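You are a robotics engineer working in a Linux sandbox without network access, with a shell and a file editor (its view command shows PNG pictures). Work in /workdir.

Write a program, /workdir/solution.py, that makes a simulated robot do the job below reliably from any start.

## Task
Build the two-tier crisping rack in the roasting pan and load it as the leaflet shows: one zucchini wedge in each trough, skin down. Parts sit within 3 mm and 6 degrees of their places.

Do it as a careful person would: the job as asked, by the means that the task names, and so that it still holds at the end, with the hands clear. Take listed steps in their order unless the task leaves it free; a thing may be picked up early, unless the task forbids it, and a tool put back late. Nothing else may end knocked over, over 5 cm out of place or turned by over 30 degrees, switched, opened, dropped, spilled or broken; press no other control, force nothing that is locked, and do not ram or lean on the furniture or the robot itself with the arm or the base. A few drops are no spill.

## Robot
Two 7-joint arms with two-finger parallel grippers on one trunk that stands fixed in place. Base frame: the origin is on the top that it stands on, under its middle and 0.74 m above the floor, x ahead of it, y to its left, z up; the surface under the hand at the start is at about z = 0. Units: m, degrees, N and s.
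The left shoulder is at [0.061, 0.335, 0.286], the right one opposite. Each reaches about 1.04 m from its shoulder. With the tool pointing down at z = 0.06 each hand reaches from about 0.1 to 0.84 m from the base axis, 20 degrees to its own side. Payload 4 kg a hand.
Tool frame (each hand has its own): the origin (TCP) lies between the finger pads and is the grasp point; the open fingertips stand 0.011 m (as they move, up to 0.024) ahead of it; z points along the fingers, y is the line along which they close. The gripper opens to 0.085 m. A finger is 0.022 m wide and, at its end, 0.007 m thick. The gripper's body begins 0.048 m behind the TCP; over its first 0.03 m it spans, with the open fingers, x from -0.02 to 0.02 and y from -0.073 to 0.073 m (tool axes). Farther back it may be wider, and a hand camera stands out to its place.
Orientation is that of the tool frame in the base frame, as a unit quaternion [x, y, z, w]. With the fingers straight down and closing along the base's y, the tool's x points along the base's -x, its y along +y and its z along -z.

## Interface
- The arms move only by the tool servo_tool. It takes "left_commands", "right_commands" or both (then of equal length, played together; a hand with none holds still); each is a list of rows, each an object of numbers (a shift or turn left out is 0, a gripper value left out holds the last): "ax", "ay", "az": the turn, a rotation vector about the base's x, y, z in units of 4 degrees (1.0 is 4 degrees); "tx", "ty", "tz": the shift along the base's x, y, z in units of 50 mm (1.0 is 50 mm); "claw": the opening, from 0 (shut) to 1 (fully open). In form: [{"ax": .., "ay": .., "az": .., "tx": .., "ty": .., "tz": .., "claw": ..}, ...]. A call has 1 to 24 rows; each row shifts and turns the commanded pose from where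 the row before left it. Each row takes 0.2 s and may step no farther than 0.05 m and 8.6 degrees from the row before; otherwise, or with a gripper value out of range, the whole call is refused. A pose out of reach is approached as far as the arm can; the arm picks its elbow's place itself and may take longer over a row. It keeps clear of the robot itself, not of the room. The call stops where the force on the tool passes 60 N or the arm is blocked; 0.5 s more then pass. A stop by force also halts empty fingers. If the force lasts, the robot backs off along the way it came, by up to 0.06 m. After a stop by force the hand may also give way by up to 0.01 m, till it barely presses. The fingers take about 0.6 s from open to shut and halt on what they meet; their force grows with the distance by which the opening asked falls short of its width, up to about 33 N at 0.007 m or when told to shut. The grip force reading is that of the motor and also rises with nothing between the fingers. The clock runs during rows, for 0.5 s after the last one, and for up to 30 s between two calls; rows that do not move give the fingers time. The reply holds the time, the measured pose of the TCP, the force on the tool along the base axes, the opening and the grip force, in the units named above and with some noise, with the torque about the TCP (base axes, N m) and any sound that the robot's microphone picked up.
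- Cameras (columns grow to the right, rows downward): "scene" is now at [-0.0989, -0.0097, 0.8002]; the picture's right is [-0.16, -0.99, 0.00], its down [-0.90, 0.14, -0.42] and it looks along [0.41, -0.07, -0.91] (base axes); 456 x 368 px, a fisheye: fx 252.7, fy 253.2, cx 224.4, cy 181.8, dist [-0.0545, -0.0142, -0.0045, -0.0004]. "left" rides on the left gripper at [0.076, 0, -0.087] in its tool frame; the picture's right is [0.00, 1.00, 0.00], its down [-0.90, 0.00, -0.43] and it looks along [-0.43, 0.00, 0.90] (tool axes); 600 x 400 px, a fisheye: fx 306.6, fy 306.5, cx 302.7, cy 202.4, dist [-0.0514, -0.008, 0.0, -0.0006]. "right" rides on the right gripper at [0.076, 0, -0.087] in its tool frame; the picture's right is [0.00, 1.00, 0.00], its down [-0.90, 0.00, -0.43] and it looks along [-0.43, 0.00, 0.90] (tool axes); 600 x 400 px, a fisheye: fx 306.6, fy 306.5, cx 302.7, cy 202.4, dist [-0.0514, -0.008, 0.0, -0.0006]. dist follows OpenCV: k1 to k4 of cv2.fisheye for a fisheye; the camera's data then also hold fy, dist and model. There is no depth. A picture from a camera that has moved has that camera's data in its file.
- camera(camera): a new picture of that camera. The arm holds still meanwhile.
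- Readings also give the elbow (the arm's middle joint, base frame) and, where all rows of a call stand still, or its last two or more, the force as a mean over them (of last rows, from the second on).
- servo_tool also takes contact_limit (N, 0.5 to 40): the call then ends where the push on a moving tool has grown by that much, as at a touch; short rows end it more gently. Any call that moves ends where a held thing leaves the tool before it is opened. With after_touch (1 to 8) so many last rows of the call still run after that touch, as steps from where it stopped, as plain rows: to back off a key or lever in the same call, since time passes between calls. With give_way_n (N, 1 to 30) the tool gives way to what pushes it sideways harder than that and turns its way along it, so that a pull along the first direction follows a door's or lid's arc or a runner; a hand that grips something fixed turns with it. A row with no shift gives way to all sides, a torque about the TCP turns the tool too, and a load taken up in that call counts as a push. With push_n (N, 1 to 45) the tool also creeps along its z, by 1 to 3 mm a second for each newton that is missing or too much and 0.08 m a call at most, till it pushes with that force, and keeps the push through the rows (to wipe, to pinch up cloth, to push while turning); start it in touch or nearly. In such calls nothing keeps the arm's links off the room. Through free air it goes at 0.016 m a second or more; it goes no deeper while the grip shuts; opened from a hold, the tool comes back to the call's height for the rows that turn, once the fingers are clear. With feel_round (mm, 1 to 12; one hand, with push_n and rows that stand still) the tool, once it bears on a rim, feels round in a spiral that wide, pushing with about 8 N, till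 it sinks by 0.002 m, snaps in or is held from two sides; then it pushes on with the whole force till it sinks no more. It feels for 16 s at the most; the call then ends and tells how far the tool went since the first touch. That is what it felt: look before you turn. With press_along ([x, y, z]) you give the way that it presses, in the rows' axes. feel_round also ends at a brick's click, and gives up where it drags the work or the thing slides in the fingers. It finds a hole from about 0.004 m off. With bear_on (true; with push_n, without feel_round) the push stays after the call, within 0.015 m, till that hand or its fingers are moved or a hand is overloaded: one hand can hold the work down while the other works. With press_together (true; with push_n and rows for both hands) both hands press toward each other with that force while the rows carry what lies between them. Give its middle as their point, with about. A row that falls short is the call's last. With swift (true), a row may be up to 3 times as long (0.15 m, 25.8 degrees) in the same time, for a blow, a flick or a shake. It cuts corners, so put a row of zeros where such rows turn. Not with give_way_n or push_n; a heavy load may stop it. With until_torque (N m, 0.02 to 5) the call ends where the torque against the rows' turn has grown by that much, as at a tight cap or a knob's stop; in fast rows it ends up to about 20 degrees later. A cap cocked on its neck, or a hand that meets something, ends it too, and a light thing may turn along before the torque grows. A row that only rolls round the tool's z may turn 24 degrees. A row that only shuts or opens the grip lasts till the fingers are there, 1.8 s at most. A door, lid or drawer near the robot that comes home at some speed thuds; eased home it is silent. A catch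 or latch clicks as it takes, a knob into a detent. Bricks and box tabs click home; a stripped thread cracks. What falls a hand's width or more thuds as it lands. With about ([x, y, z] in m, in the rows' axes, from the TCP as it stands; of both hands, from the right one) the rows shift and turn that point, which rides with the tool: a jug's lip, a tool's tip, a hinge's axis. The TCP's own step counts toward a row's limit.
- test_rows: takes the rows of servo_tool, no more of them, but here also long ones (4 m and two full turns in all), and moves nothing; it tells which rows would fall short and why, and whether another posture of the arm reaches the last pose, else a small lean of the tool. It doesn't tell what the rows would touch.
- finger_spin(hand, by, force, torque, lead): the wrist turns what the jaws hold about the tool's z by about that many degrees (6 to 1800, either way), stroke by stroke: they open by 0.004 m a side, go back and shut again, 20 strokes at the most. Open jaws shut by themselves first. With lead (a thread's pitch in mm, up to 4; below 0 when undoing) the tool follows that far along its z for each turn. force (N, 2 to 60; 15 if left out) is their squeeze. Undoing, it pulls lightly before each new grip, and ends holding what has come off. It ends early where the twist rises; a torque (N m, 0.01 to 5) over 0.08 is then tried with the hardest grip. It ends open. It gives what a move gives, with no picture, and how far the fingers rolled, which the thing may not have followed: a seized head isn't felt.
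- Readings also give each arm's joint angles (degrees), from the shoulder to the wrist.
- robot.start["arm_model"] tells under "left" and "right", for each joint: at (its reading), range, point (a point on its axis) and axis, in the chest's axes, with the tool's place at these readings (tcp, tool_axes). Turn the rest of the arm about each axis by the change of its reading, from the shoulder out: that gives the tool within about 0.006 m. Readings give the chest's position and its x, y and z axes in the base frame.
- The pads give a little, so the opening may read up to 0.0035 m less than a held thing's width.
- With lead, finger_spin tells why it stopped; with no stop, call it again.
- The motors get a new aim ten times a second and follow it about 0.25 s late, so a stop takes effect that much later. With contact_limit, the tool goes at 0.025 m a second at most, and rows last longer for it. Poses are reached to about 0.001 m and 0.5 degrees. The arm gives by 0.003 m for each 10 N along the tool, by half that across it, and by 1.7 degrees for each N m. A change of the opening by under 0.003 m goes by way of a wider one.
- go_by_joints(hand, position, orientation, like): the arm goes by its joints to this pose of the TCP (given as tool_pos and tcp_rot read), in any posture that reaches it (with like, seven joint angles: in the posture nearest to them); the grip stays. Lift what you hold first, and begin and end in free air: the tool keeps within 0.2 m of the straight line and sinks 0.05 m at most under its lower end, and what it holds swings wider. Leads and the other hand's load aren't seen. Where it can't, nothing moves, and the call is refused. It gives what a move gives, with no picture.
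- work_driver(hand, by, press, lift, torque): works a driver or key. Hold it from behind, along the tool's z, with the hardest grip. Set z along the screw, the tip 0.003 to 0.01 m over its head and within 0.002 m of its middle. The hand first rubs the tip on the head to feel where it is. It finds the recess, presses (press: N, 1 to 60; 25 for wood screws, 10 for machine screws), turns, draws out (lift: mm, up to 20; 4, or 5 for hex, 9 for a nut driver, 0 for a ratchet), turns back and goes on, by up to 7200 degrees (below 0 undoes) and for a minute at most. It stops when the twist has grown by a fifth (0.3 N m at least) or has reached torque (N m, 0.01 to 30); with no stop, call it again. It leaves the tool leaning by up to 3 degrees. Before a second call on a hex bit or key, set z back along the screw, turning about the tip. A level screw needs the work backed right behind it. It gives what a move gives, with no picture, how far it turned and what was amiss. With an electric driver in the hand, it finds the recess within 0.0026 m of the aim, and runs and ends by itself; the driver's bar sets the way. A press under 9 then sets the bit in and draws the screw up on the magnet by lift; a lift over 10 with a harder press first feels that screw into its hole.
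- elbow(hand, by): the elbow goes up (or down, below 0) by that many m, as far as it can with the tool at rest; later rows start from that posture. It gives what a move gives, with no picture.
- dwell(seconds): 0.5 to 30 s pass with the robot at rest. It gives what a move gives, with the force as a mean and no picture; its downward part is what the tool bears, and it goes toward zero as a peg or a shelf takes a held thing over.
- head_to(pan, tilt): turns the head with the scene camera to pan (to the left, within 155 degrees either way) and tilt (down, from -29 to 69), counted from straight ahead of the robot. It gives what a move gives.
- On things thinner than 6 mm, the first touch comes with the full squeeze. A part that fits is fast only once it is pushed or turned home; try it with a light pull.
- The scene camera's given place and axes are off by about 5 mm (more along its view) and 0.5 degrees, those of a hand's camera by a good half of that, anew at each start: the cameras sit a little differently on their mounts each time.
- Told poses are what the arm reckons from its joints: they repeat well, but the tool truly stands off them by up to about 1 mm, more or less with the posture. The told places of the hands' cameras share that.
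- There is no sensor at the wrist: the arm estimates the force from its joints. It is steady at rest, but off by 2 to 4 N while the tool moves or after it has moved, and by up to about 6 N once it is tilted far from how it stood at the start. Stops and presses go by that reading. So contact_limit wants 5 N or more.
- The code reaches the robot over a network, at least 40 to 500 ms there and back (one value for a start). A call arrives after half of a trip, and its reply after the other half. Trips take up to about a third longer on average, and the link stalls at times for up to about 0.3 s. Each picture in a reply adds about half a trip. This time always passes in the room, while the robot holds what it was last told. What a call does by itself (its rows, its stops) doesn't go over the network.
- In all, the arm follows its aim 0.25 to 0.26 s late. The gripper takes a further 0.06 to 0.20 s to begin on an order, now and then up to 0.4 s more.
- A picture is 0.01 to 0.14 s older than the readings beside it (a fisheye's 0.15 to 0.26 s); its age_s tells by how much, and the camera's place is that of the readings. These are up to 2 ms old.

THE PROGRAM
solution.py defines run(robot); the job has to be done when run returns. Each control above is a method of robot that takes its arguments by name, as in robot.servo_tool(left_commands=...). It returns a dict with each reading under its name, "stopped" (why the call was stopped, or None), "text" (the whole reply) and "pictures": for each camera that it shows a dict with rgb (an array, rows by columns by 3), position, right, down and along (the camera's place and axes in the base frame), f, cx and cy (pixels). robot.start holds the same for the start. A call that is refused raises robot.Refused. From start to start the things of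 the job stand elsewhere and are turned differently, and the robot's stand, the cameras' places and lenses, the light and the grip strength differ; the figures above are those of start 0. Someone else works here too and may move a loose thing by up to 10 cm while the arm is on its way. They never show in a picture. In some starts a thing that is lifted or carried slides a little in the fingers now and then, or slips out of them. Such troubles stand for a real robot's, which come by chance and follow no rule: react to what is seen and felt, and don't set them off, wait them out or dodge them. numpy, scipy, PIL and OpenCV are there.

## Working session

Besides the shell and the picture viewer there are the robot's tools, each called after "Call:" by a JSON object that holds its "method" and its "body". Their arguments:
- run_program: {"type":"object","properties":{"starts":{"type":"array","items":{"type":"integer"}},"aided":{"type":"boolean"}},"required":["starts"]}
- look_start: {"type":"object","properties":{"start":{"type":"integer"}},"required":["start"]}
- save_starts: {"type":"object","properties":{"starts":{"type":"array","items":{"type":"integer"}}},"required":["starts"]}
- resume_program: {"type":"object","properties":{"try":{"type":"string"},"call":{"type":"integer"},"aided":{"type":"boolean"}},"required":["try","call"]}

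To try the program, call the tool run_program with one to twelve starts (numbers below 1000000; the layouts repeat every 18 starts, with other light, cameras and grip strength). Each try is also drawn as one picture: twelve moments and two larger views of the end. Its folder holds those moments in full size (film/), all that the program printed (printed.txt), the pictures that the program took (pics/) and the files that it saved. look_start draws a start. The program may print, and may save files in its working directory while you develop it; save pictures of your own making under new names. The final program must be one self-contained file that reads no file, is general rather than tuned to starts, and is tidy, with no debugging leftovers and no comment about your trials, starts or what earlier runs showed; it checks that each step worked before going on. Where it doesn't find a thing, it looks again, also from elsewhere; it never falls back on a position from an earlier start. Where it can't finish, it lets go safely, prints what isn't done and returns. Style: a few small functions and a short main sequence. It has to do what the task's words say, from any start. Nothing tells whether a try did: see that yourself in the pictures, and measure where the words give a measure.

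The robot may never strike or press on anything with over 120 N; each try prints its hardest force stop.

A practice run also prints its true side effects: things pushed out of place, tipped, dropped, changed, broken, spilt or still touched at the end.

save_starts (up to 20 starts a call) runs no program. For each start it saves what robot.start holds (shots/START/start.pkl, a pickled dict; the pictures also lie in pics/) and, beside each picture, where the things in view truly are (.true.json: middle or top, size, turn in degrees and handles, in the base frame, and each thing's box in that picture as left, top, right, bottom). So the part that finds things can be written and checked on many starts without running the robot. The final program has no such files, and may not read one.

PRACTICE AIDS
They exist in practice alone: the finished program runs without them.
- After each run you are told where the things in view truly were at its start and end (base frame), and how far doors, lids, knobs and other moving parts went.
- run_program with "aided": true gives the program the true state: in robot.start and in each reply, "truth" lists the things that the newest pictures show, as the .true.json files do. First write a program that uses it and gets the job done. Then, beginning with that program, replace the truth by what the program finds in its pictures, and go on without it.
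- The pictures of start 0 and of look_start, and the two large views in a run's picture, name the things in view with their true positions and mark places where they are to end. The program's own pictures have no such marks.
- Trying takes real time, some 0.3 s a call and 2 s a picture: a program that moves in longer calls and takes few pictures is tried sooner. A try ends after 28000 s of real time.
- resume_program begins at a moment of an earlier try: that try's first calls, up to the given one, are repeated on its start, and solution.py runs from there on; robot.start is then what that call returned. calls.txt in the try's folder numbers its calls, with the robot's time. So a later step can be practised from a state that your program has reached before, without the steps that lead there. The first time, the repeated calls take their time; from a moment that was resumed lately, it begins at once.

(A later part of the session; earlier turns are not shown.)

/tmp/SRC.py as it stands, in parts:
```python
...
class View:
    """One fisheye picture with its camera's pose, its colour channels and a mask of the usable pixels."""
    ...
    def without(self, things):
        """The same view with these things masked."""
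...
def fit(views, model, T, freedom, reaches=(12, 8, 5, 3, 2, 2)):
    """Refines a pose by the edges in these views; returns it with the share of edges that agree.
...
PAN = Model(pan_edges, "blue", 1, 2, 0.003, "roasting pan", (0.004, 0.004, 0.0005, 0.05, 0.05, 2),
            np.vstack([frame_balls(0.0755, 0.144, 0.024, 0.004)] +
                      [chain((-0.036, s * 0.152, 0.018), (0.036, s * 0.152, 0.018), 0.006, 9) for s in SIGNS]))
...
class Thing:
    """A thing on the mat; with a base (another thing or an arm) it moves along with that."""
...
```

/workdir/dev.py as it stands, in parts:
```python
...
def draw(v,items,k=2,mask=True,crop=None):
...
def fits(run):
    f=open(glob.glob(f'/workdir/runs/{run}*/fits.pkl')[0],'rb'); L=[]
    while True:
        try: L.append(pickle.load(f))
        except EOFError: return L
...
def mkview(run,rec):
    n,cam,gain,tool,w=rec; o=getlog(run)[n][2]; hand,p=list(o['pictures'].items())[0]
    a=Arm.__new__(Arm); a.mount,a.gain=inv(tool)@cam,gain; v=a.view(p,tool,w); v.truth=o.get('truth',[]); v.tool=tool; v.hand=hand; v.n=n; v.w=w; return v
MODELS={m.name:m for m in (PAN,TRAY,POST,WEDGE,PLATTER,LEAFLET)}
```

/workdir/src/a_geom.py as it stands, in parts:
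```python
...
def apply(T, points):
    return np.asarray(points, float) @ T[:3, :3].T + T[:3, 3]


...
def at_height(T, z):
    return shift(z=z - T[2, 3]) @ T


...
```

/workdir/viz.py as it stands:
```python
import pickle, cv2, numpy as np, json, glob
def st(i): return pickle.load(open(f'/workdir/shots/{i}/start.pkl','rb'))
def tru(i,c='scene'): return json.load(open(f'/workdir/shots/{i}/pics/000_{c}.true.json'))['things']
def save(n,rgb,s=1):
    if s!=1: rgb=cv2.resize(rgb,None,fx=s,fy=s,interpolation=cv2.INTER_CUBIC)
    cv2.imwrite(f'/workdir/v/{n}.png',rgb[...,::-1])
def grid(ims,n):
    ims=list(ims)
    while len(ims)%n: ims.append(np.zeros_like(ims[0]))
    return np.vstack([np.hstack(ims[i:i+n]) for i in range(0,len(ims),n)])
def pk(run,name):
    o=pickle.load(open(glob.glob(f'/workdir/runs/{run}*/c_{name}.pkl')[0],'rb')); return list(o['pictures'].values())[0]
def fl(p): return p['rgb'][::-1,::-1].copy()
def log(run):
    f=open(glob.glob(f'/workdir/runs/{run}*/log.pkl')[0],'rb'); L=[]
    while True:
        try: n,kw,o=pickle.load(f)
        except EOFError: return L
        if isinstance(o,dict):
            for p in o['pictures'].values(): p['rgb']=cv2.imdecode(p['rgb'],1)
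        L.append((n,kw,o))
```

```bash
cd /workdir && python3 rs.py 013; ls runs/013_start0/film; head -120 runs/013_start1/notes.txt | cut -c1-170
```

```text
== 013_start0 L0 1451  1974 END | Not done: a upper tray is out of place; a wedge on the upper | worst 3.7 mm 1 deg w[0,-87,26]:[-4,1,0] y0 t0 w[0,36,26]:[-1,2,0] y0 t0 w[0,87,26]:[-1,2,0] y0 t0 w[0,-87,88]:[-3,-1,0] y0 t0 w[0,-36,88]:-
     216   326 SHOVE tray left seated open 0.022 [0.308, -0.128, 0.004] [-0.4, 2.5, 0.0] 0
     245   368 SHOVE wedge left seated open 0.023 [0.306, -0.214, 0.011] [0.0, 0.0, 0.0] 0
     434   636 SHOVE tray left seated open 0.022 [0.308, -0.124, 0.066] [-0.8, -2.3, 0.0] 0
     462   677 SHOVE tray left seated open 0.022 [0.307, -0.126, 0.066] [-0.6, -2.4, 0.0] 0
     591   882 TROUBLE the wedge slipped in the fingers
     674  1006 TROUBLE the wedge is not where it was
     754  1118 SHOVE tray left seated open 0.022 [0.307, -0.125, 0.065] [-0.4, -2.1, 0.0] 0
     818  1209 SHOVE wedge left seated open 0.000 [0.302, -0.166, 0.073] [8.8, 0.0, 0.0] 0
     845  1239 SHOVE wedge right seated open 0.000 [0.306, -0.17, 0.093] [11.9, 0.0, 0.0] 0
     872  1280 TROUBLE the wedge on the upper tray is not in its place
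     926  1349 TROUBLE the roasting pan was not found
     992  1428 TROUBLE the roasting pan was not found
     1064  1509 TROUBLE the roasting pan was not found
     1118  1577 TROUBLE the roasting pan was not found
     1184  1655 TROUBLE the roasting pan was not found
     1256  1738 TROUBLE the roasting pan was not found
     1310  1806 TROUBLE the roasting pan was not found
     1376  1884 TROUBLE the roasting pan was not found
     1448  1966 TROUBLE the roasting pan was not found
== 013_start1 L1 828  1174 END | The rack is built and loaded. | worst 2.2 mm 2 deg w[0,-87,26]:[-1,2,0] y0 t2 w[0,-36,88]:[-1,2,0] y0 t0
     222   328 SHOVE tray left seated open 0.022 [0.334, -0.03, 0.003] [-0.2, 3.6, 0.0] 0
     373   538 SHOVE tray left seated open 0.022 [0.333, -0.025, 0.004] [0.3, -3.6, 0.0] -1
     402   580 SHOVE wedge left seated open 0.023 [0.331, -0.115, 0.011] [0.0, 0.0, 0.0] 0
     526   756 SHOVE wedge left loose open 0.016 [0.405, 0.423, 0.0] [0.0, 12.0, 0.0] 0
     573   829 SHOVE wedge left loose open 0.016 [0.228, 0.407, -0.002] [0.0, 19.0, 0.0] 0
     589   856 TROUBLE the left hand did not get there: stopped in row 3 (left hand): the held thing left the tool; the commanded pose is no
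     663   961 SHOVE tray left seated open 0.022 [0.334, -0.026, 0.066] [-0.9, -2.3, 0.0] 0
     691  1001 SHOVE tray left seated open 0.022 [0.333, -0.027, 0.065] [-0.6, -1.9, 0.0] 0
     718  1029 SHOVE wedge left seated open 0.000 [0.336, 0.009, 0.073] [-5.8, 0.0, 0.0] 0
     745  1058 SHOVE tray left seated open 0.022 [0.333, -0.028, 0.065] [-1.0, 1.7, 0.0] 0
     772  1087 SHOVE wedge left loose open 0.016 [0.229, 0.415, 0.001] [0.0, 12.0, 0.0] 0
== 013_start2 L2 1213  1894 END | The rack is built and loaded. | worst 2.6 mm 1 deg p[-48,120,43]:[2,1,0] y0 t0 p[48,120,43]:[2,1,0] y0 t0 w[0,36,26]:[1,2,0] y0 t0 w[0,87,88]:[3,0,0] y0 t0
      68   112 TROUBLE the tray is not where it was
     421   674 SHOVE tray left seated open 0.022 [0.278, -0.218, 0.004] [-1.9, 0.7, 0.0] 0
     485   760 TROUBLE the tray would not go into its place
     486   761 PUTBACK
     608   943 TROUBLE the tray would not go into its place
     609   944 PUTBACK
     719  1117 TROUBLE the tray would not go into its place
     720  1118 PUTBACK
     909  1425 TROUBLE the fingers landed on something beside the wedge
     989  1537 SHOVE wedge right loose open 0.016 [0.253, 0.019, 0.008] [0.0, 12.0, 0.0] 12
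     1021  1596 TROUBLE the fingers landed on something beside the wedge
     1089  1697 SHOVE wedge right loose open 0.016 [0.255, 0.213, 0.001] [0.0, 12.0, 0.0] 0
     1136  1782 SHOVE wedge right loose open 0.016 [0.248, 0.021, 0.006] [0.0, 6.0, 0.0] 0
     1155  1811 SHOVE wedge right loose open 0.016 [0.253, 0.02, 0.005] [0.0, 6.0, 0.0] 12
== 013_start3 L3 1282  2500 END | Not done: a lower tray is out of place; a post is missing; a | worst 13.4 mm 2 deg t[0,0,28]:[1,4,0] y0 t0 t[0,0,90]:- p[-48,-120,43]:[0,4,0] y0 t0 p[-48,120,43]:- p[48,-120,43]:- p[48,120,43]:- w[0,-87,26]:[-1,2,0] y0 t0 w[0,-36,26]:[-1,4,0] y0 t0 w[0,36,26]:[0,4,0] y0 t0 w[0,87,26]:[3,4,0] y0 t0 w[0,-87,88]:- w[0,-36,88]:[-1,-3,-13] y0 t2 w[0,36,88]:- w[0,87,88]:-
      96   180 SHOVE tray right seated open 0.022 [0.311, 0.076, 0.004] [-1.0, -0.5, 0.0] 0
     124   222 SHOVE tray right seated open 0.022 [0.309, 0.075, 0.004] [0.7, 0.6, 0.0] 0
     278   508 SHOVE tray right seated open 0.022 [0.309, 0.079, 0.004] [-0.5, -1.8, 0.0] 0
     349   644 TROUBLE the post slipped in the fingers
     417   776 TROUBLE no post can be taken
     498   938 TROUBLE no post can be taken
     567  1083 TROUBLE no post can be taken
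     636  1222 TROUBLE no post can be taken
     717  1381 TROUBLE no post can be taken
     786  1526 TROUBLE no post can be taken
     855  1670 TROUBLE no post can be taken
     936  1827 TROUBLE no post can be taken
     1018  1997 TROUBLE the post slipped in the fingers
     1087  2132 TROUBLE no post can be taken
     1168  2290 SHOVE wedge right seated open 0.023 [0.31, 0.167, 0.011] [0.0, 0.0, 0.0] 0
     1196  2334 SHOVE wedge right seated open 0.023 [0.31, 0.166, 0.011] [0.0, 0.0, 0.0] 0
     1224  2377 SHOVE wedge right seated open 0.000 [0.31, 0.166, 0.011] [6.0, 0.0, 0.0] 0
     1278  2475 TROUBLE no post can be taken
== 013_start4 L4 1295  2333 END | The rack is built and loaded. | worst 2.0 mm 180 deg p[-48,120,43]:[1,0,0] y0 t180
     219   393 SHOVE tray right seated open 0.022 [0.311, 0.277, 0.004] [-0.6, -1.9, 0.0] 0
     249   447 SHOVE wedge right seated open 0.000 [0.312, 0.24, 0.012] [-5.5, 0.0, 0.0] 0
     279   503 SHOVE wedge left seated open 0.000 [0.312, 0.312, 0.012] [-6.3, 0.0, 0.0] 0
     307   544 SHOVE wedge right seated open 0.000 [0.308, 0.313, 0.01] [6.0, 0.0, 0.0] 0
     337   600 SHOVE wedge right seated open 0.000 [0.312, 0.189, 0.012] [-5.7, 0.0, 0.0] 0
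     367   652 SHOVE wedge right seated open 0.023 [0.31, 0.312, 0.011] [0.0, 0.0, 0.0] 0
     397   708 SHOVE wedge right seated open 0.023 [0.309, 0.24, 0.012] [0.0, 0.0, 0.0] 0
     428   763 SHOVE wedge left seated open 0.000 [0.312, 0.365, 0.011] [-6.2, 0.0, 0.0] 0
     456   804 SHOVE wedge left seated open 0.023 [0.31, 0.365, 0.01] [0.0, 0.0, 0.0] 0
     520   906 TROUBLE the post would not go into its place
     521   907 PUTBACK
     600  1047 SHOVE tray right seated open 0.022 [0.31, 0.272, 0.004] [-0.1, 3.9, 0.0] -1
     721  1271 REFUSED go_by_joints it found no way there; nothing moved
     723  1279 TROUBLE the right hand did not get there: it fell short
     804  1416 SHOVE wedge right seated open 0.000 [0.31, 0.24, 0.012] [6.0, 0.0, 0.0] 0
     835  1471 TROUBLE no post can be taken
     904  1605 TROUBLE no post can be taken
     982  1750 REFUSED go_by_joints it found no way there; nothing moved
     984  1758 TROUBLE the right hand did not get there: it fell short
== 013_start5 L5 1480  2351 END | Not done: a wedge on the upper tray is missing. | worst 12.7 mm 2 deg t[0,0,28]:[-1,2,0] y0 t0 t[0,0,90]:[-1,2,0] y0 t0 p[-48,-120,43]:[-1,2,0] y0 t0 p[-48,120,43]:[-2,2,0] y0 t0 p[48,-120,43]:[-1,2,0] y0 t0 w[0,-87,26]:[-2,2,0] y0 t0 w[0,-36,26]:[-2,2,0] y0 t0 w[0,36,26]:[-3,1,0] y0 t0 w[0,87,26]:[-1,2,0] y0 t0 w[0,-87,88]:[-2,2,0] y0 t0 w[0,-36,88]:[-4,2,0] y0 t0 w[0,36,88]:[0,4,-12] y0 t2 w[0,87,88]:[-3,1,0] y0 t0
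     217   350 SHOVE tray left seated open 0.022 [0.319, -0.02, 0.004] [0.0, -1.5, 0.0] 1
     369   587 SHOVE tray left seated open 0.022 [0.319, -0.018, 0.004] [0.2, -3.4, 0.0] 0
     398   632 SHOVE tray left seated open 0.022 [0.318, -0.019, 0.004] [0.7, -1.8, 0.0] 0
     529   829 TROUBLE the wedge is not where it was
     603   947 SHOVE wedge left seated open 0.023 [0.326, 0.068, 0.073] [0.0, 0.0, 0.0] 0
     648  1020 TROUBLE the wedge slipped in the fingers
     648  1020 PUTBACK
     649  1025 TROUBLE the left hand did not get there: stopped in row 21 (left hand): the held thing left the tool; the commanded pose is n
     731  1152 TROUBLE the wedge is not where it was
     731  1152 PUTBACK
     799  1278 SHOVE wedge left loose open 0.016 [0.495, -0.329, 0.001] [0.0, -12.0, 0.0] 0
     806  1308 TROUBLE the left hand did not get there: it fell short
     808  1311 TROUBLE the left hand did not get there: it fell short
     809  1312 TROUBLE the left hand did not get there: it fell short
     811  1315 TROUBLE the left hand did not get there: it fell short
     881  1403 found ro0.98 pl0.50 le0.68 tr0.81 we0.92 we0.89 we0.91 we0.90 po0.67 po0.76 po0.88 po0.87 tr0.76 we0.91 we0.91 we0.90
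     889  1432 SHOVE wedge left loose open 0.016 [0.203, 0.421, -0.001] [0.0, 30.0, 0.0] 0
     937  1522 TROUBLE no loose wedge was found
     991  1599 found ro0.99 pl0.49 le0.73 tr0.81 we0.92 we0.89 we0.91 we0.90 po0.67 po0.76 po0.88 po0.87 tr0.71 we0.90 we0.91 we0.96
     999  1624 SHOVE tray left seated open 0.022 [0.319, -0.019, 0.066] [-0.2, -2.6, 0.0] 0
     1027  1667 SHOVE wedge left seated open 0.023 [0.311, -0.108, 0.074] [0.0, 0.0, 0.0] 0
     1054  1698 SHOVE wedge left seated open 0.000 [0.31, -0.106, 0.074] [5.8, 0.0, 0.0] 0
     1081  1730 TROUBLE no loose wedge was found
     1146  1816 found ro0.96 pl0.48 le0.61 tr0.81 we0.92 we0.89 we0.91 we0.90 po0.67 po0.76 po0.88 po0.87 tr0.75 we0.89 we0.88 we0.94
     1154  1844 SHOVE wedge left seated open 0.023 [0.324, 0.068, 0.073] [0.0, 0.0, 0.0] 0
     1182  1886 TROUBLE no loose wedge was found
     1253  1977 found ro0.82 pl0.52 le0.68 tr0.81 we0.92 we0.89 we0.91 we0.90 po0.67 po0.76 po0.88 po0.87 tr0.79 we0.93 we0.90 we0.92
     1261  2003 TROUBLE no loose wedge was found
     1315  2079 found ro0.94 pl0.49 le0.76 tr0.81 we0.92 we0.89 we0.91 we0.90 po0.67 po0.76 po0.88 po0.87 tr0.74 we0.92 we0.90 we0.93
     1323  2107 TROUBLE no loose wedge was found
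     1389  2194 found ro0.91 pl0.52 le0.65 tr0.81 we0.92 we0.89 we0.91 we0.90 po0.67 po0.76 po0.88 po0.87 tr0.72 we0.90 we0.86 we0.90
     1397  2221 TROUBLE no loose wedge was found
     1469  2313 found ro0.92 pl0.53 le0.68 tr0.81 we0.92 we0.89 we0.91 we0.90 po0.67 po0.76 po0.88 po0.87 tr0.74 we0.88 we0.92 we0.91
     1477  2342 TROUBLE no loose wedge was found
== 013_start6 L6 974  1470 END | The rack is built and loaded. | worst 3.2 mm 1 deg w[0,-36,26]:[-1,2,0] y0 t0 w[0,-87,88]:[-2,1,0] y0 t0 w[0,36,88]:[-1,3,0] y0 t0
     215   356 SHOVE wedge left seated open 0.023 [0.309, -0.157, 0.012] [0.0, 0.0, 0.0] 0
     243   390 SHOVE wedge left seated open 0.023 [0.308, -0.158, 0.01] [0.0, 0.0, 0.0] 0
     271   425 SHOVE wedge left seated open 0.023 [0.308, -0.158, 0.011] [0.0, 0.0, 0.0] 0
     423   659 SHOVE tray left seated open 0.022 [0.309, -0.122, 0.004] [1.2, -4.4, 0.0] 0
     452   706 SHOVE wedge left seated open 0.023 [0.311, -0.087, 0.011] [0.0, 0.0, 0.0] 0
     480   741 SHOVE wedge left seated open 0.023 [0.31, -0.085, 0.011] [0.0, 0.0, 0.0] 0
     613   948 TROUBLE the wedge is not where it was
     688  1065 SHOVE tray left seated open 0.022 [0.31, -0.124, 0.066] [-0.6, -2.6, 0.0] 0
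     716  1108 SHOVE tray left seated open 0.022 [0.31, -0.124, 0.065] [-1.1, -2.3, 0.0] 0
     743  1140 SHOVE tray left seated open 0.022 [0.31, -0.124, 0.066] [-0.4, -1.8, 0.0] 0
     836  1281 SHOVE wedge left seated open 0.023 [0.31, -0.086, 0.074] [0.0, 0.0, 0.0] 0
     864  1324 SHOVE wedge left seated open 0.000 [0.309, -0.086, 0.073] [5.6, 0.0, 0.0] 0
     891  1357 SHOVE wedge left seated open 0.023 [0.309, -0.086, 0.072] [0.0, 0.0, 0.0] 0
     918  1388 SHOVE wedge left seated open 0.000 [0.308, -0.211, 0.073] [6.1, 0.0, 0.0] 0
     945  1421 SHOVE wedge right seated open 0.023 [0.31, -0.034, 0.074] [0.0, 0.0, 0.0] 0
== 013_start7 L7 1270  2244 END | The rack is built and loaded. | worst 5.7 mm 1 deg t[0,0,28]:[-1,-4,0] y-1 t0 t[0,0,90]:[-1,-2,0] y-1 t0 p[-48,-120,43]:[-2,-3,0] y0 t0 p[-48,120,43]:[1,-2,0] y0 t0 p[48,-120,43]:[-2,-4,0] y0 t0 p[48,120,43]:[1,-3,0] y0 t0 w[0,-87,26]:[-3,-5,0] y-1 t0 w[0,-36,26]:[-1,-3,0] y-1 t0 w[0,36,26]:[0,-4,0] y-1 t0 w[0,87,26]:[-2,-3,0] y-1 t0 w[0,-87,88]:[-3,-4,0] y-1 t0 w[0,-36,88]:[-1,-2,0] y-1 t0 w[0,36,88]:[-2,-3,0] y-1 t0
      96   164 SHOVE tray right seated open 0.022 [0.296, 0.076, 0.004] [-1.0, -2.3, 0.0] 0
     252   448 SHOVE tray right seated open 0.022 [0.295, 0.07, 0.004] [0.4, 3.1, 0.0] 0
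     280   486 SHOVE wedge right seated open 0.023 [0.291, 0.163, 0.012] [0.0, 0.0, 0.0] 0
     308   525 SHOVE wedge right seated open 0.023 [0.299, -0.014, 0.011] [0.0, 0.0, 0.0] 0
     395   667 REFUSED go_by_joints it found no way there; nothing moved
     529   914 REFUSED go_by_joints it found no way there; nothing moved
     531   921 TROUBLE the right hand did not get there: it fell short
     605  1050 SHOVE wedge left loose open 0.016 [0.372, 0.515, 0.001] [0.0, 12.0, 0.0] 0
     655  1154 REFUSED go_by_joints it found no way there; nothing moved
     657  1164 TROUBLE the right hand did not get there: it fell short
     737  1298 SHOVE wedge right seated open 0.023 [0.292, 0.162, 0.074] [0.0, 0.0, 0.0] 0
     765  1333 REFUSED go_by_joints it found no way there; nothing moved
     767  1351 TROUBLE the right hand did not get there: it fell short
     835  1472 SHOVE wedge left loose open 0.016 [0.388, 0.395, 0.006] [0.0, -6.0, 0.0] 0
     866  1543 TROUBLE the fingers landed on something beside the wedge
     971  1751 REFUSED go_by_joints it found no way there; nothing moved
     973  1761 TROUBLE the right hand did not get there: it fell short
     1053  1890 SHOVE tray right seated open 0.022 [0.295, 0.07, 0.066] [0.2, 2.8, 0.0] 0
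     1081  1926 REFUSED go_by_joints it found no way there; nothing moved
     1083  1940 TROUBLE the right hand did not get there: it fell short
     1151  2060 SHOVE tray right seated open 0.022 [0.295, 0.071, 0.066] [-0.1, 2.3, 0.0] 0
     1178  2096 SHOVE tray right seated open 0.022 [0.295, 0.071, 0.066] [-0.2, 2.8, 0.0] 0
     1242  2202 SHOVE wedge right seated open 0.000 [0.3, -0.017, 0.074] [-5.7, 0.0, 0.0] 0
00_0s.png
01_48s.png
02_117s.png
03_193s.png
04_310s.png
05_476s.png
06_729s.png
07_900s.png
08_1114s.png
09_1372s.png
10_1688s.png
11_1974s.png
 60    74 found ro0.00 pl0.87 le0.68 tr0.77 tr0.74 we0.90 we0.89 we0.88 we0.86 we0.80 we0.77 we0.59 we0.59 po0.88 po0.87 po0.84 po0.72
 60    74 PICK tray right cost 0.2 [0.418, -0.348, 0.012] yaw 0 lean 0 off 0 -> lower tray [0.0, 0.0]
 64    97   fit tray  1 0.89 OK [2.5, -0.4, 0.5] [0.0, -0.2, 0.0] err [2.1, 1.4, 0.0] tilt 0/0
 65    98   grip 0.022 -> 0.0224 0.1
 68   101   fit tray  2 0.80 OK [-0.9, -0.2, 0.1] [0.0, -0.2, -0.0] err [1.2, 1.1, 0.1] tilt 0/0
 71   106   lower gap -1.7  xy [0.3, 0.2] [1.0, 0.3, 1.3]
 72   107   grip 0.000 -> 0.0119 29.4
 76   115   fit tray held 1 0.60 OK [-0.4, 0.1, 0.0] [0.1, -0.1, -0.0] err [-0.4, 0.0, -0.3] tilt 0/0
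 76   115   fit roasting pan  1 0.95 OK [0.1, 2.2, -0.2] [-0.0, 0.0, 0.2] err [0.0, 0.5, -1.0] tilt 0/0
 79   118   fit tray held 1 0.68 OK [-0.2, 0.1, -0.1] [-0.1, -0.0, -0.0] err [0.5, 0.5, 0.1] tilt 0/0
 79   118   fit roasting pan  2 0.87 OK [0.1, 0.3, -0.1] [0.0, 0.0, 0.0] err [0.1, 0.8, -1.0] tilt 0/0
 82   123   lower gap 1.1 touch xy [-0.1, 0.0] [1.2, 0.7, -0.1]
 83   124   grip 0.018 -> 0.0184 0.1
 87   128   fit tray  1 0.90 OK [0.6, 0.9, 0.9] [0.0, -0.1, 0.3] err [0.7, 0.7, -0.1] tilt 0/0
 87   128 SEATED lower tray misfit 0.46 [0.6, 0.9, 0.9] [0.0, -0.1, 0.3]
 96   138   fit roasting pan  2 0.79 OK [0.4, -0.6, 0.1] [0.0, 0.0, 0.2] err [0.5, 0.3, -1.0] tilt 0/0
 96   138   fit tray  2 0.91 OK [-0.4, 0.5, 0.1] [0.0, -0.0, -0.3] err [0.7, 0.5, 0.0] tilt 0/0
 96   138  insp lower tray misfit 0.55 [0.2, 1.3, 1.0] [0.1, -0.1, -0.0]
 96   138 PICK wedge right cost 0.3 [0.259, 0.248, 0.013] yaw 1 lean 0 off 0 -> wedge on the lower tray [0.0, 0.087]
101   144   fit platter  1 0.88 OK [-0.4, 0.8, 0.4] [0.0, 0.0, -0.0] 
101   144   fit wedge  1 0.92 OK [0.2, 2.1, -1.8] [1.6, -0.4, 0.0] err [-0.2, 1.3, -1.7] tilt 7/4
101   144   fit wedge  1 0.96 OK [0.9, 1.2, 0.9] [-1.0, -0.1, 0.0] err [1.1, 1.4, 0.2] tilt 1/0
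105   148   fit wedge  2 0.90 OK [-0.7, -0.6, -0.5] [-2.1, 1.0, -0.0] err [0.7, 1.3, -0.3] tilt 3/0
108   154   lower gap -2.4  xy [0.2, 0.6] [0.7, 0.9, 1.7]
109   155   grip 0.026 -> 0.0305 8.6
113   161   fit wedge held 1 0.86 OK [-0.4, 0.6, 0.3] [-0.2, -0.5, -0.3] err [0.9, 1.0, 0.7] tilt 1/4
113   161   fit tray  1 0.81 OK [-0.0, 0.1, 0.2] [-0.1, -0.0, 0.0] err [0.7, 0.7, 0.3] tilt 0/0
116   164   fit wedge held 1 0.89 OK [-0.0, -0.0, 0.1] [0.3, -0.2, -0.1] err [0.2, 1.2, 1.1] tilt 1/4
116   164   fit tray  2 0.66 OK [-0.2, -0.3, -0.2] [0.0, -0.0, -0.1] err [0.4, 0.3, 0.1] tilt 0/0
119   168   lower gap 1.2  xy [0.6, 0.7] [0.5, -0.2, 1.2]
120   169   grip 0.033 -> 0.0335 0.1
124   173   fit tray  1 0.79 OK [0.1, 0.1, 0.2] [0.1, 0.0, 0.0] err [0.5, 0.4, 0.3] tilt 0/0
124   173   fit wedge  1 0.89 OK [0.9, 1.5, 0.0] [-2.4, -0.1, -0.2] err [0.8, 1.4, 0.5] tilt 2/0
124   173 SEATED wedge on the lower tray misfit 0.58 [0.9, 1.5, 0.0] [-2.4, -0.1, -0.2]
124   173 PICK wedge left cost 0.7 [0.378, 0.25, 0.013] yaw 3 lean 7 off 0 -> wedge on the lower tray [0.0, -0.087]
130   189   fit platter  1 0.97 OK [1.2, 1.1, 0.4] [0.0, 0.0, -0.0] 
130   189   fit wedge  1 0.94 OK [0.1, 0.3, 0.3] [-2.6, 2.2, -0.7] err [0.6, 1.3, -1.4] tilt 1/1
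130   189   fit wedge  1 0.94 OK [0.8, 1.7, -0.7] [-1.5, -1.4, -0.4] err [0.5, 1.8, -1.4] tilt 1/0
134   193   fit wedge  2 0.93 OK [-0.4, -0.8, 0.3] [-2.1, 0.5, 0.1] err [0.2, 1.5, -1.1] tilt 2/0
137   198   lower gap -2.2  xy [0.4, -0.3] [-1.6, 1.6, 1.3]
138   199   grip 0.026 -> 0.0305 8.5
142   206   fit wedge held 1 0.85 OK [-0.1, -0.0, 0.6] [0.3, 0.3, -0.1] err [1.4, 0.7, -0.5] tilt 0/3
142   206   fit tray  1 0.92 OK [0.4, 0.4, -0.7] [0.1, -0.1, -0.1] err [0.9, 0.7, -0.4] tilt 0/0
145   209   fit wedge held 1 0.86 OK [0.2, -0.0, 0.1] [0.1, -0.2, -0.0] err [1.0, 0.9, -0.7] tilt 0/3
145   209   fit tray  2 0.79 OK [-0.1, -0.1, -0.3] [-0.1, -0.1, -0.1] err [0.7, 0.7, -0.7] tilt 0/0
148   213   lower gap -0.6  xy [0.2, 0.1] [0.6, 1.0, 1.4]
149   214   grip 0.033 -> 0.0335 0.1
153   218   fit tray  1 0.90 OK [0.1, 0.3, -0.2] [0.1, 0.0, -0.0] err [0.8, 0.9, -0.9] tilt 0/0
153   218   fit wedge  1 0.88 OK [0.5, -0.2, -0.0] [-0.3, -0.1, -0.7] err [0.7, 0.8, -1.3] tilt 0/0
153   218 SEATED wedge on the lower tray misfit 0.17 [0.5, -0.2, -0.0] [-0.3, -0.1, -0.7]
153   218 PICK wedge right cost 2.6 [0.105, 0.076, 0.003] yaw 19 lean 0 off 0 -> wedge on the lower tray [0.0, 0.036]
159   236   fit wedge  1 0.92 OK [0.4, 1.2, -0.5] [-0.2, 0.8, 1.6] err [1.2, 2.7, 1.9] tilt 1/0
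163   241   fit wedge  2 0.84 OK [-0.5, -0.9, -0.6] [0.3, -2.1, 0.1] err [0.6, 1.4, 1.3] tilt 2/0
166   246   lower gap -2.3 touch xy [-0.2, 0.2] [1.0, 1.2, 3.1]
167   247   grip 0.026 -> 0.0305 9.6
171   253   fit wedge held 1 0.92 OK [-1.0, 1.0, -1.2] [-0.0, 1.5, 0.3] err [1.1, 0.5, 0.8] tilt 5/4
171   253   fit tray  1 0.90 OK [-0.4, -0.2, 1.0] [-0.1, 0.0, 0.2] err [0.4, 0.7, 0.1] tilt 0/0
174   256   fit wedge held 1 0.89 OK [0.0, 0.0, 0.1] [0.2, -0.1, 0.1] err [0.5, 0.6, 0.7] tilt 5/4
174   256   fit tray  2 0.78 OK [0.0, -0.1, 0.1] [-0.1, 0.1, 0.0] err [0.5, 0.7, 0.2] tilt 0/0
177   260   lower gap 0.2  xy [-0.6, -0.0] [1.2, 0.4, 1.3]
178   261   grip 0.033 -> 0.0335 0.0
182   265   fit tray  1 0.80 OK [0.0, -3.2, -0.3] [0.1, 0.0, -0.0] err [0.4, 1.5, -0.1] tilt 0/0
182   265   fit wedge  1 0.73 OK [-0.2, -0.8, -0.0] [1.3, -0.0, -0.0] err [1.5, 1.3, -0.0] tilt 2/0
182   265 SEATED wedge on the lower tray misfit 0.27 [-0.2, -0.8, -0.0] [1.3, -0.0, -0.0]
182   265 PICK wedge left cost 3.0 [0.488, 0.253, -0.001] yaw -97 lean 0 off 0 -> wedge on the lower tray [0.0, -0.036]
188   280   fit platter  1 0.97 OK [0.7, -2.7, 0.1] [-0.0, 0.0, 0.1] 
188   280   fit wedge  1 0.96 OK [1.0, -1.2, -0.5] [-0.5, -0.3, 0.6] err [1.2, 0.1, -1.9] tilt 1/1
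188   280   fit wedge  1 0.91 OK [-0.0, 0.2, -1.3] [-0.1, 0.5, 0.2] err [0.1, 0.2, -2.6] tilt 1/0
192   284   fit wedge  2 0.89 OK [-0.3, 0.6, 0.9] [0.7, -0.4, -0.0] err [-0.5, -0.1, -1.7] tilt 1/0
195   290   lower gap -0.5  xy [0.2, 0.0] [-0.5, 1.4, 5.2]
196   291   grip 0.026 -> 0.0305 9.4
202   306   fit wedge held 1 0.91 OK [-0.4, -0.8, 0.5] [0.5, -0.2, -0.0] err [0.8, 0.1, -0.9] tilt 6/3
202   306   fit tray  1 0.92 OK [0.7, 0.0, -0.3] [0.0, 0.0, -0.1] err [1.1, 1.5, -0.4] tilt 0/0
205   308   fit wedge held 1 0.91 OK [0.1, 0.1, 0.2] [-0.2, -0.4, 0.0] err [1.2, 1.2, -0.5] tilt 5/3
205   308   fit tray  2 0.78 OK [-0.4, 0.2, -0.1] [0.1, 0.0, 0.1] err [0.8, 1.6, -0.6] tilt 0/0
208   313   lower gap -0.4  xy [0.1, -0.6] [-1.4, 1.4, -0.3]
209   314   grip 0.033 -> 0.0335 0.1
213   318   fit tray  1 0.90 OK [-0.0, -0.5, -0.1] [0.0, -0.0, -0.2] err [0.7, 1.1, -0.7] tilt 0/0
213   318   fit wedge  1 0.85 OK [0.4, -0.4, -0.1] [0.7, -0.0, -0.3] err [1.6, 1.6, -1.0] tilt 1/0
213   318 SEATED wedge on the lower tray misfit 0.19 [0.4, -0.4, -0.1] [0.7, -0.0, -0.3]
222   328   fit roasting pan  2 0.60 OK [0.2, 1.9, -0.4] [0.0, -0.0, -0.1] err [0.8, 2.1, -1.4] tilt 0/0
222   328   fit tray  2 0.88 OK [-0.1, -1.6, 0.1] [-0.0, 0.0, 0.2] err [0.8, 1.4, -1.0] tilt 0/0
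222   328  insp lower tray misfit 1.21 [0.2, -3.6, 0.4] [0.3, -0.2, -0.1]
222   328   fit wedge  2 0.90 OK [0.2, -0.4, -0.0] [-1.0, 0.1, -0.1] err [2.0, 1.7, -1.4] tilt 0/0
222   328  insp wedge on the lower tray misfit 0.34 [0.7, -0.8, -0.1] [-0.3, 0.1, -0.3]
222   328   fit wedge  2 0.78 OK [0.1, 0.3, -0.0] [0.5, 0.1, -0.0] err [1.1, 1.4, -0.9] tilt 2/0
222   328  insp wedge on the lower tray misfit 0.30 [-0.1, -0.5, -0.0] [1.8, 0.0, -0.0]
222   328   fit wedge  2 0.91 OK [0.2, -1.2, 0.1] [-1.3, 0.1, 0.3] err [2.0, 1.5, -1.5] tilt 1/0
222   328  insp wedge on the lower tray misfit 0.52 [0.7, -1.4, 0.0] [-1.6, -0.0, -0.3]
222   328   fit wedge  2 0.91 OK [-0.1, -0.5, -0.2] [3.1, -0.1, 0.2] err [1.1, 1.1, -0.7] tilt 1/0
222   328  insp wedge on the lower tray misfit 0.43 [0.8, 1.0, -0.2] [0.7, -0.2, -0.1]
222   328 SHOVE tray left seated open 0.022 [0.334, -0.03, 0.003] [-0.2, 3.6, 0.0] 0
227   334   fit tray  1 0.90 OK [0.3, 0.7, 0.2] [-0.0, 0.0, 0.0] err [1.1, 2.1, -0.8] tilt 0/0
228   335   grip 0.022 -> 0.0219 0.1
231   338   fit tray  2 0.87 OK [-0.2, -0.5, -0.0] [-0.4, -0.0, 0.1] err [0.9, 1.8, -0.9] tilt 0/0
234   343   lower gap -0.7  xy [-0.5, 0.2] [0.7, 1.2, 2.0]
235   344   grip 0.000 -> 0.0119 29.4
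237   346   grip 0.018 -> 0.0184 0.1
241   350   fit tray  1 0.91 OK [-0.9, 0.6, 0.2] [0.1, -0.0, 0.1] err [-0.1, 1.0, -0.7] tilt 0/0
250   359   fit roasting pan  2 0.69 OK [-0.1, 0.2, -0.2] [0.0, 0.0, -0.1] err [0.8, 2.3, -1.6] tilt 0/0
250   359   fit tray  2 0.88 OK [0.2, 0.0, -0.3] [0.2, 0.0, 0.1] err [0.1, 1.1, -1.2] tilt 0/0
250   359  insp lower tray misfit 0.37 [-0.6, 0.8, 0.4] [0.2, -0.2, 0.2]
250   359   fit wedge  2 0.86 OK [-0.1, 0.2, 0.3] [0.1, 0.2, 0.1] err [1.4, 1.5, -1.1] tilt 0/0
250   359  insp wedge on the lower tray misfit 0.28 [0.5, -0.6, 0.2] [-0.2, 0.3, -0.2]
250   359   fit wedge  2 0.80 OK [-0.0, 0.3, 0.3] [-0.1, 0.2, -0.3] err [1.2, 1.4, -0.8] tilt 2/0
250   359  insp wedge on the lower tray misfit 0.29 [-0.2, -0.2, 0.2] [1.7, 0.2, -0.4]
250   359   fit wedge  2 0.90 OK [0.2, -0.1, 0.0] [0.1, 0.1, -0.0] err [1.9, 2.0, -1.4] tilt 1/0
250   359  insp wedge on the lower tray misfit 0.57 [0.8, -1.5, 0.1] [-1.4, 0.1, -0.3]
250   359   fit wedge  2 0.89 OK [0.0, -0.4, 0.2] [-0.5, 0.2, -0.0] err [2.1, 1.5, -0.8] tilt 0/0
250   359  insp wedge on the lower tray misfit 0.34 [0.8, 0.6, 0.0] [0.2, 0.0, -0.1]
250   359 PICK post left cost 0.1 [0.167, -0.198, 0.037] yaw -60 lean 0 off 0 -> post [-0.048, -0.12]
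255   366   fit post  1 0.92 OK [2.7, -0.6, -0.6] [0.4, -0.1, -0.0] err [1.5, 0.9, -1.1] tilt 1/0
255   366   fit post  1 0.81 OK [2.5, -0.4, -0.4] [0.9, -0.5, 0.0] err [1.7, 1.1, -0.9] tilt 1/0
256   368   grip 0.028 -> 0.0275 0.1
259   371   fit post  2 0.88 OK [-0.7, -0.3, -0.1] [-0.7, 0.2, -0.0] err [0.9, 0.7, -1.0] tilt 0/0
262   376   lower gap -1.9  xy [-0.9, 0.2] [0.1, 2.3, 2.4]
263   378   grip 0.000 -> 0.0189 29.6
267   384   fit post held 1 0.72 OK [-0.2, 0.3, 0.1] [-0.0, 0.0, 0.0] err [0.0, 1.0, -0.2] tilt 0/0
267   384   fit tray  1 0.93 OK [0.1, -1.6, 1.1] [-0.1, -0.0, -0.0] err [0.1, -0.5, -0.0] tilt 0/0
270   387   fit post held 1 0.80 OK [0.7, -0.0, 1.2] [0.1, 1.0, 0.0] err [0.2, -0.7, 0.1] tilt 1/0
```

View /workdir/runs/013_start1/film.png

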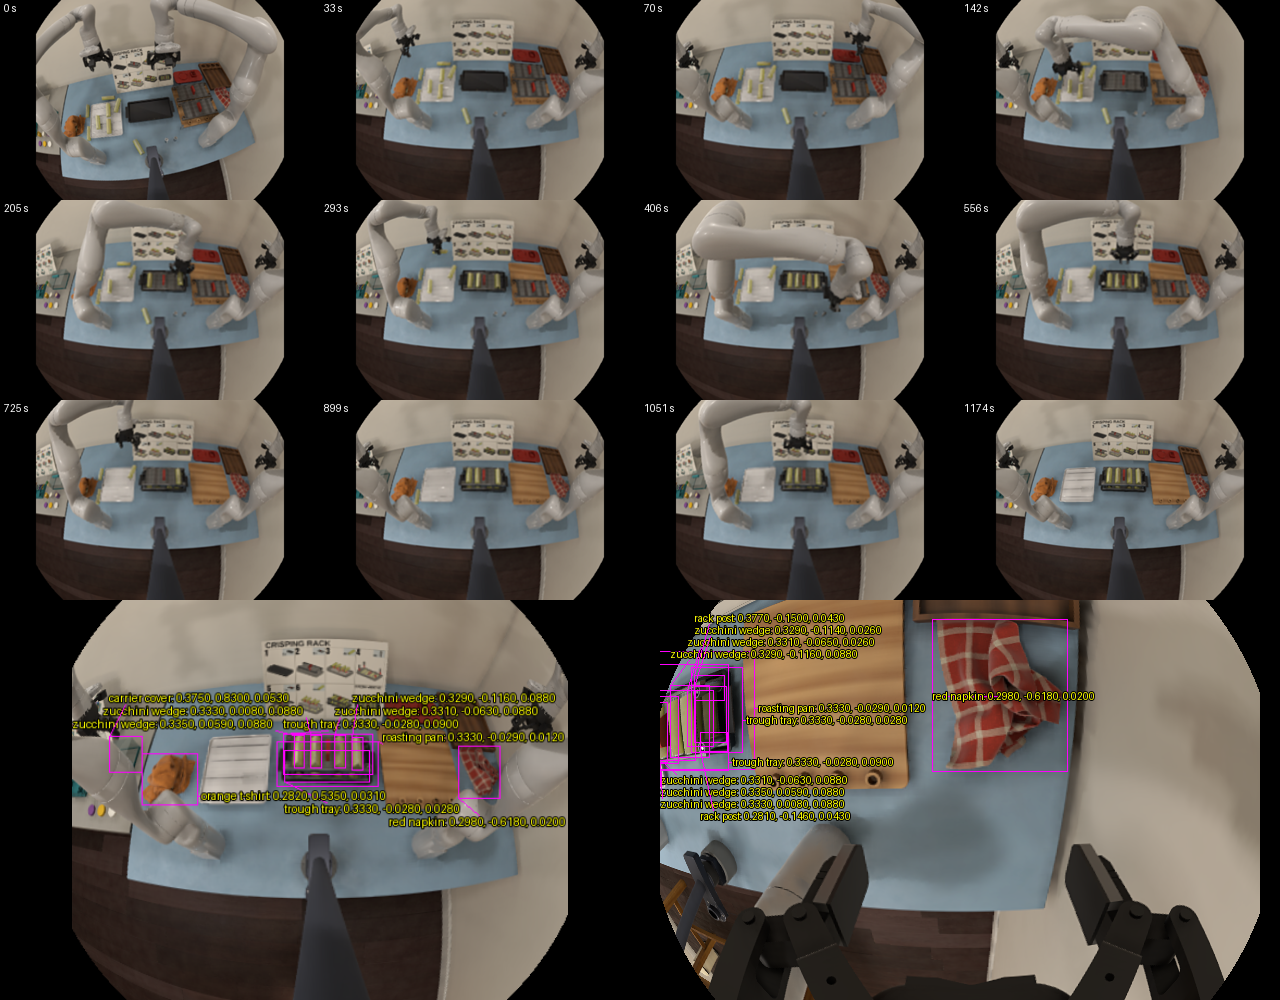

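```bash
cd /workdir && cat > t25.py <<'E'
from dev import *
run=sys.argv[1]; ims=[]
for f in fits(run):
    if f['name']=='roasting pan' and f['n'] in map(int,sys.argv[2:]):
        for r in f['views']:
            v=mkview(run,r); ims.append(draw(v,[(PAN,f['after'])],k=1.5,mask=False))
save('a',grid(ims,2))
E
grep -n "fit roasting pan" runs/013_start1/notes.txt | cut -c1-130; python3 t25.py 013_start1 222 663
```

```text
9: 76   115   fit roasting pan  1 0.95 OK [0.1, 2.2, -0.2] [-0.0, 0.0, 0.2] err [0.0, 0.5, -1.0] tilt 0/0
11: 79   118   fit roasting pan  2 0.87 OK [0.1, 0.3, -0.1] [0.0, 0.0, 0.0] err [0.1, 0.8, -1.0] tilt 0/0
16: 96   138   fit roasting pan  2 0.79 OK [0.4, -0.6, 0.1] [0.0, 0.0, 0.2] err [0.5, 0.3, -1.0] tilt 0/0
81:222   328   fit roasting pan  2 0.60 OK [0.2, 1.9, -0.4] [0.0, -0.0, -0.1] err [0.8, 2.1, -1.4] tilt 0/0
100:250   359   fit roasting pan  2 0.69 OK [-0.1, 0.2, -0.2] [0.0, 0.0, -0.1] err [0.8, 2.3, -1.6] tilt 0/0
174:373   538   fit roasting pan  2 0.81 OK [-0.6, -1.6, 0.4] [0.0, 0.0, 0.1] err [0.2, 0.8, -1.2] tilt 0/0
201:402   580   fit roasting pan  2 0.66 OK [0.5, 2.2, -0.0] [0.0, 0.0, -0.1] err [0.8, 3.0, -1.2] tilt 0/0
228:430   611   fit roasting pan  2 0.61 OK [-0.1, -0.5, -0.3] [0.0, -0.0, 0.1] err [0.6, 2.4, -1.5] tilt 0/0
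254:448   642   fit roasting pan  1 0.99 OK [0.1, -1.2, -0.0] [-0.0, 0.0, -0.3] err [0.7, 1.2, -1.5] tilt 0/0
256:451   644   fit roasting pan  2 0.96 OK [-0.4, -0.0, -0.0] [0.0, -0.0, 0.0] err [0.3, 1.2, -1.5] tilt 0/0
261:468   664   fit roasting pan  2 0.92 OK [-0.2, -0.7, 0.1] [0.0, -0.0, 0.0] err [0.1, 0.6, -1.4] tilt 0/0
331:663   961   fit roasting pan  2 0.98 OK [0.1, 2.1, -0.1] [-0.0, -0.0, 0.1] err [0.1, 0.7, -0.7] tilt 0/0
348:691  1001   fit roasting pan  2 0.85 OK [-0.3, -0.4, -0.0] [-0.0, -0.0, -0.3] err [-0.2, 0.3, -0.7] tilt 0/0
365:718  1029   fit roasting pan  2 0.94 OK [0.5, -0.0, 0.1] [0.0, -0.0, 0.0] err [0.2, 0.3, -0.6] tilt 0/0
382:745  1058   fit roasting pan  2 0.71 OK [-0.4, 2.8, -0.0] [0.0, -0.0, 0.1] err [-0.1, 3.1, -0.6] tilt 0/0
399:772  1087   fit roasting pan  2 0.91 OK [0.1, -2.6, -0.0] [-0.0, -0.0, -0.2] err [-0.1, 0.5, -0.7] tilt 0/0
432:827  1168   fit roasting pan  2 0.89 OK [0.0, -0.7, 0.1] [0.0, -0.0, 0.4] err [-0.1, -0.2, -0.6] tilt 0/0
```

View /workdir/v/a.png

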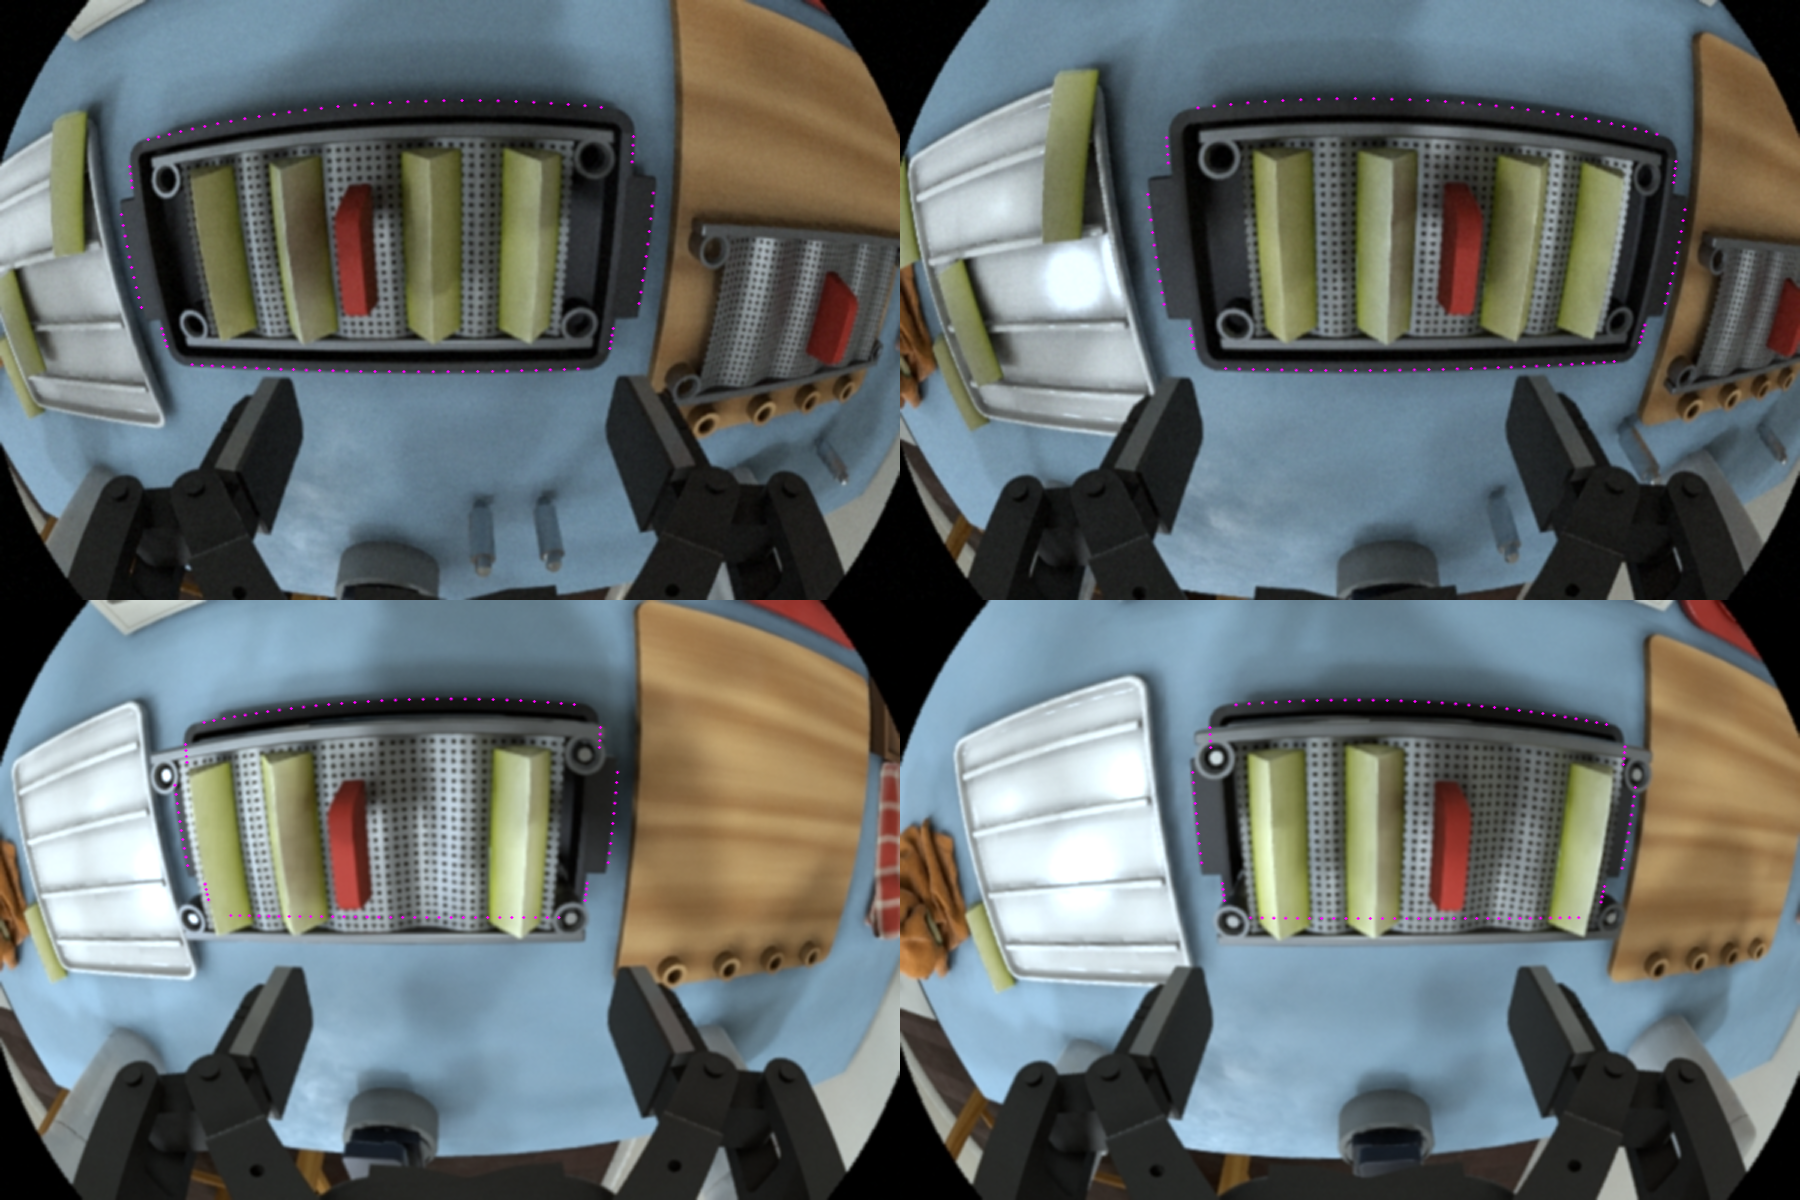

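```bash
cd /workdir && cat > t26.py <<'E'
from dev import *
class Th(Thing):
    pass
D=[]
for s in range(8):
    run='013_start%d'%s; F=fits(run)
    for k,f in enumerate(F):
        if f['name']=='roasting pan' and len(f['views'])==2 and F[k+1]['name']=='tray' and F[k+1]['n']==f['n']:
            V=[mkview(run,r) for r in f['views']]
            load=[Thing(MODELS[n],T) for n,T,b in f['things'] if b]
            D.append((s,f['n'],V,f['before'],load,F[k+1]['after']))
for d in D:
    for v in d[2]:
        for a in ('green','red','tint'): delattr(v,a)
pickle.dump([(s,n,[v.__dict__ for v in V],b,[(t.model.name,t.pose) for t in load],tr) for s,n,V,b,load,tr in D],open('/tmp/insp.pkl','wb'))
print(len(D))
E
python3 t26.py; ls -la /tmp/insp.pkl; free -g | head -2
cat > t27.py <<'E'
from dev import *
D=pickle.load(open('/tmp/insp.pkl','rb'))
def V_(d): v=View.__new__(View); v.__dict__=d; v.cold=v.colour[...,2]-v.colour[...,0]; return v
res={}
for s,n,V,b,load,tr in D:
    V=[V_(d) for d in V]; things=[Thing(MODELS[a],T) for a,T in load]
    W=[v.without(things) for v in V]
    tp=[t for v in V for t in v.truth if t['name']=='roasting pan'][-1]['centre']
    tt=min([t['centre'] for v in V for t in v.truth if t['name']=='trough tray'],key=lambda c:np.linalg.norm(c-apply(tr,Z*0.024)))
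    te=apply(tr,Z*0.024)-tt
    for name,m in (('blue',PAN),('grey',PAN._replace(channel='grey',contrast=4)),('cold',PAN._replace(channel='cold',contrast=2))):
        T,sh=fit(W,m,at_height(b,0),PAN.freedom)
        res.setdefault((s,V[0].hand,tr[2,3]>0.03,name),[]).append(np.r_[(apply(T,Z*0.012)-tp-te)*1000,sh])
keys=sorted({k[:3] for k in res})
for k in keys:
    print(k,len(res[k+('blue',)]),*['| %s %s sd %.1f'%(nm,np.mean(res[k+(nm,)],0).round(1),np.std(res[k+(nm,)],0)[1]) for nm in('blue','grey','cold')])
E
python3 t27.py
```

```text
-rw-r--r-- 1 agent agent 1364150026 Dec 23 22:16 /tmp/insp.pkl
               total        used        free      shared  buff/cache   available
Mem:               3           0           3           0           0           3bash:  3999 Killed                     python3 t26.py
Traceback (most recent call last):
  File "/workdir/t27.py", line 2, in <module>
    D=pickle.load(open('/tmp/insp.pkl','rb'))
EOFError: Ran out of input
```

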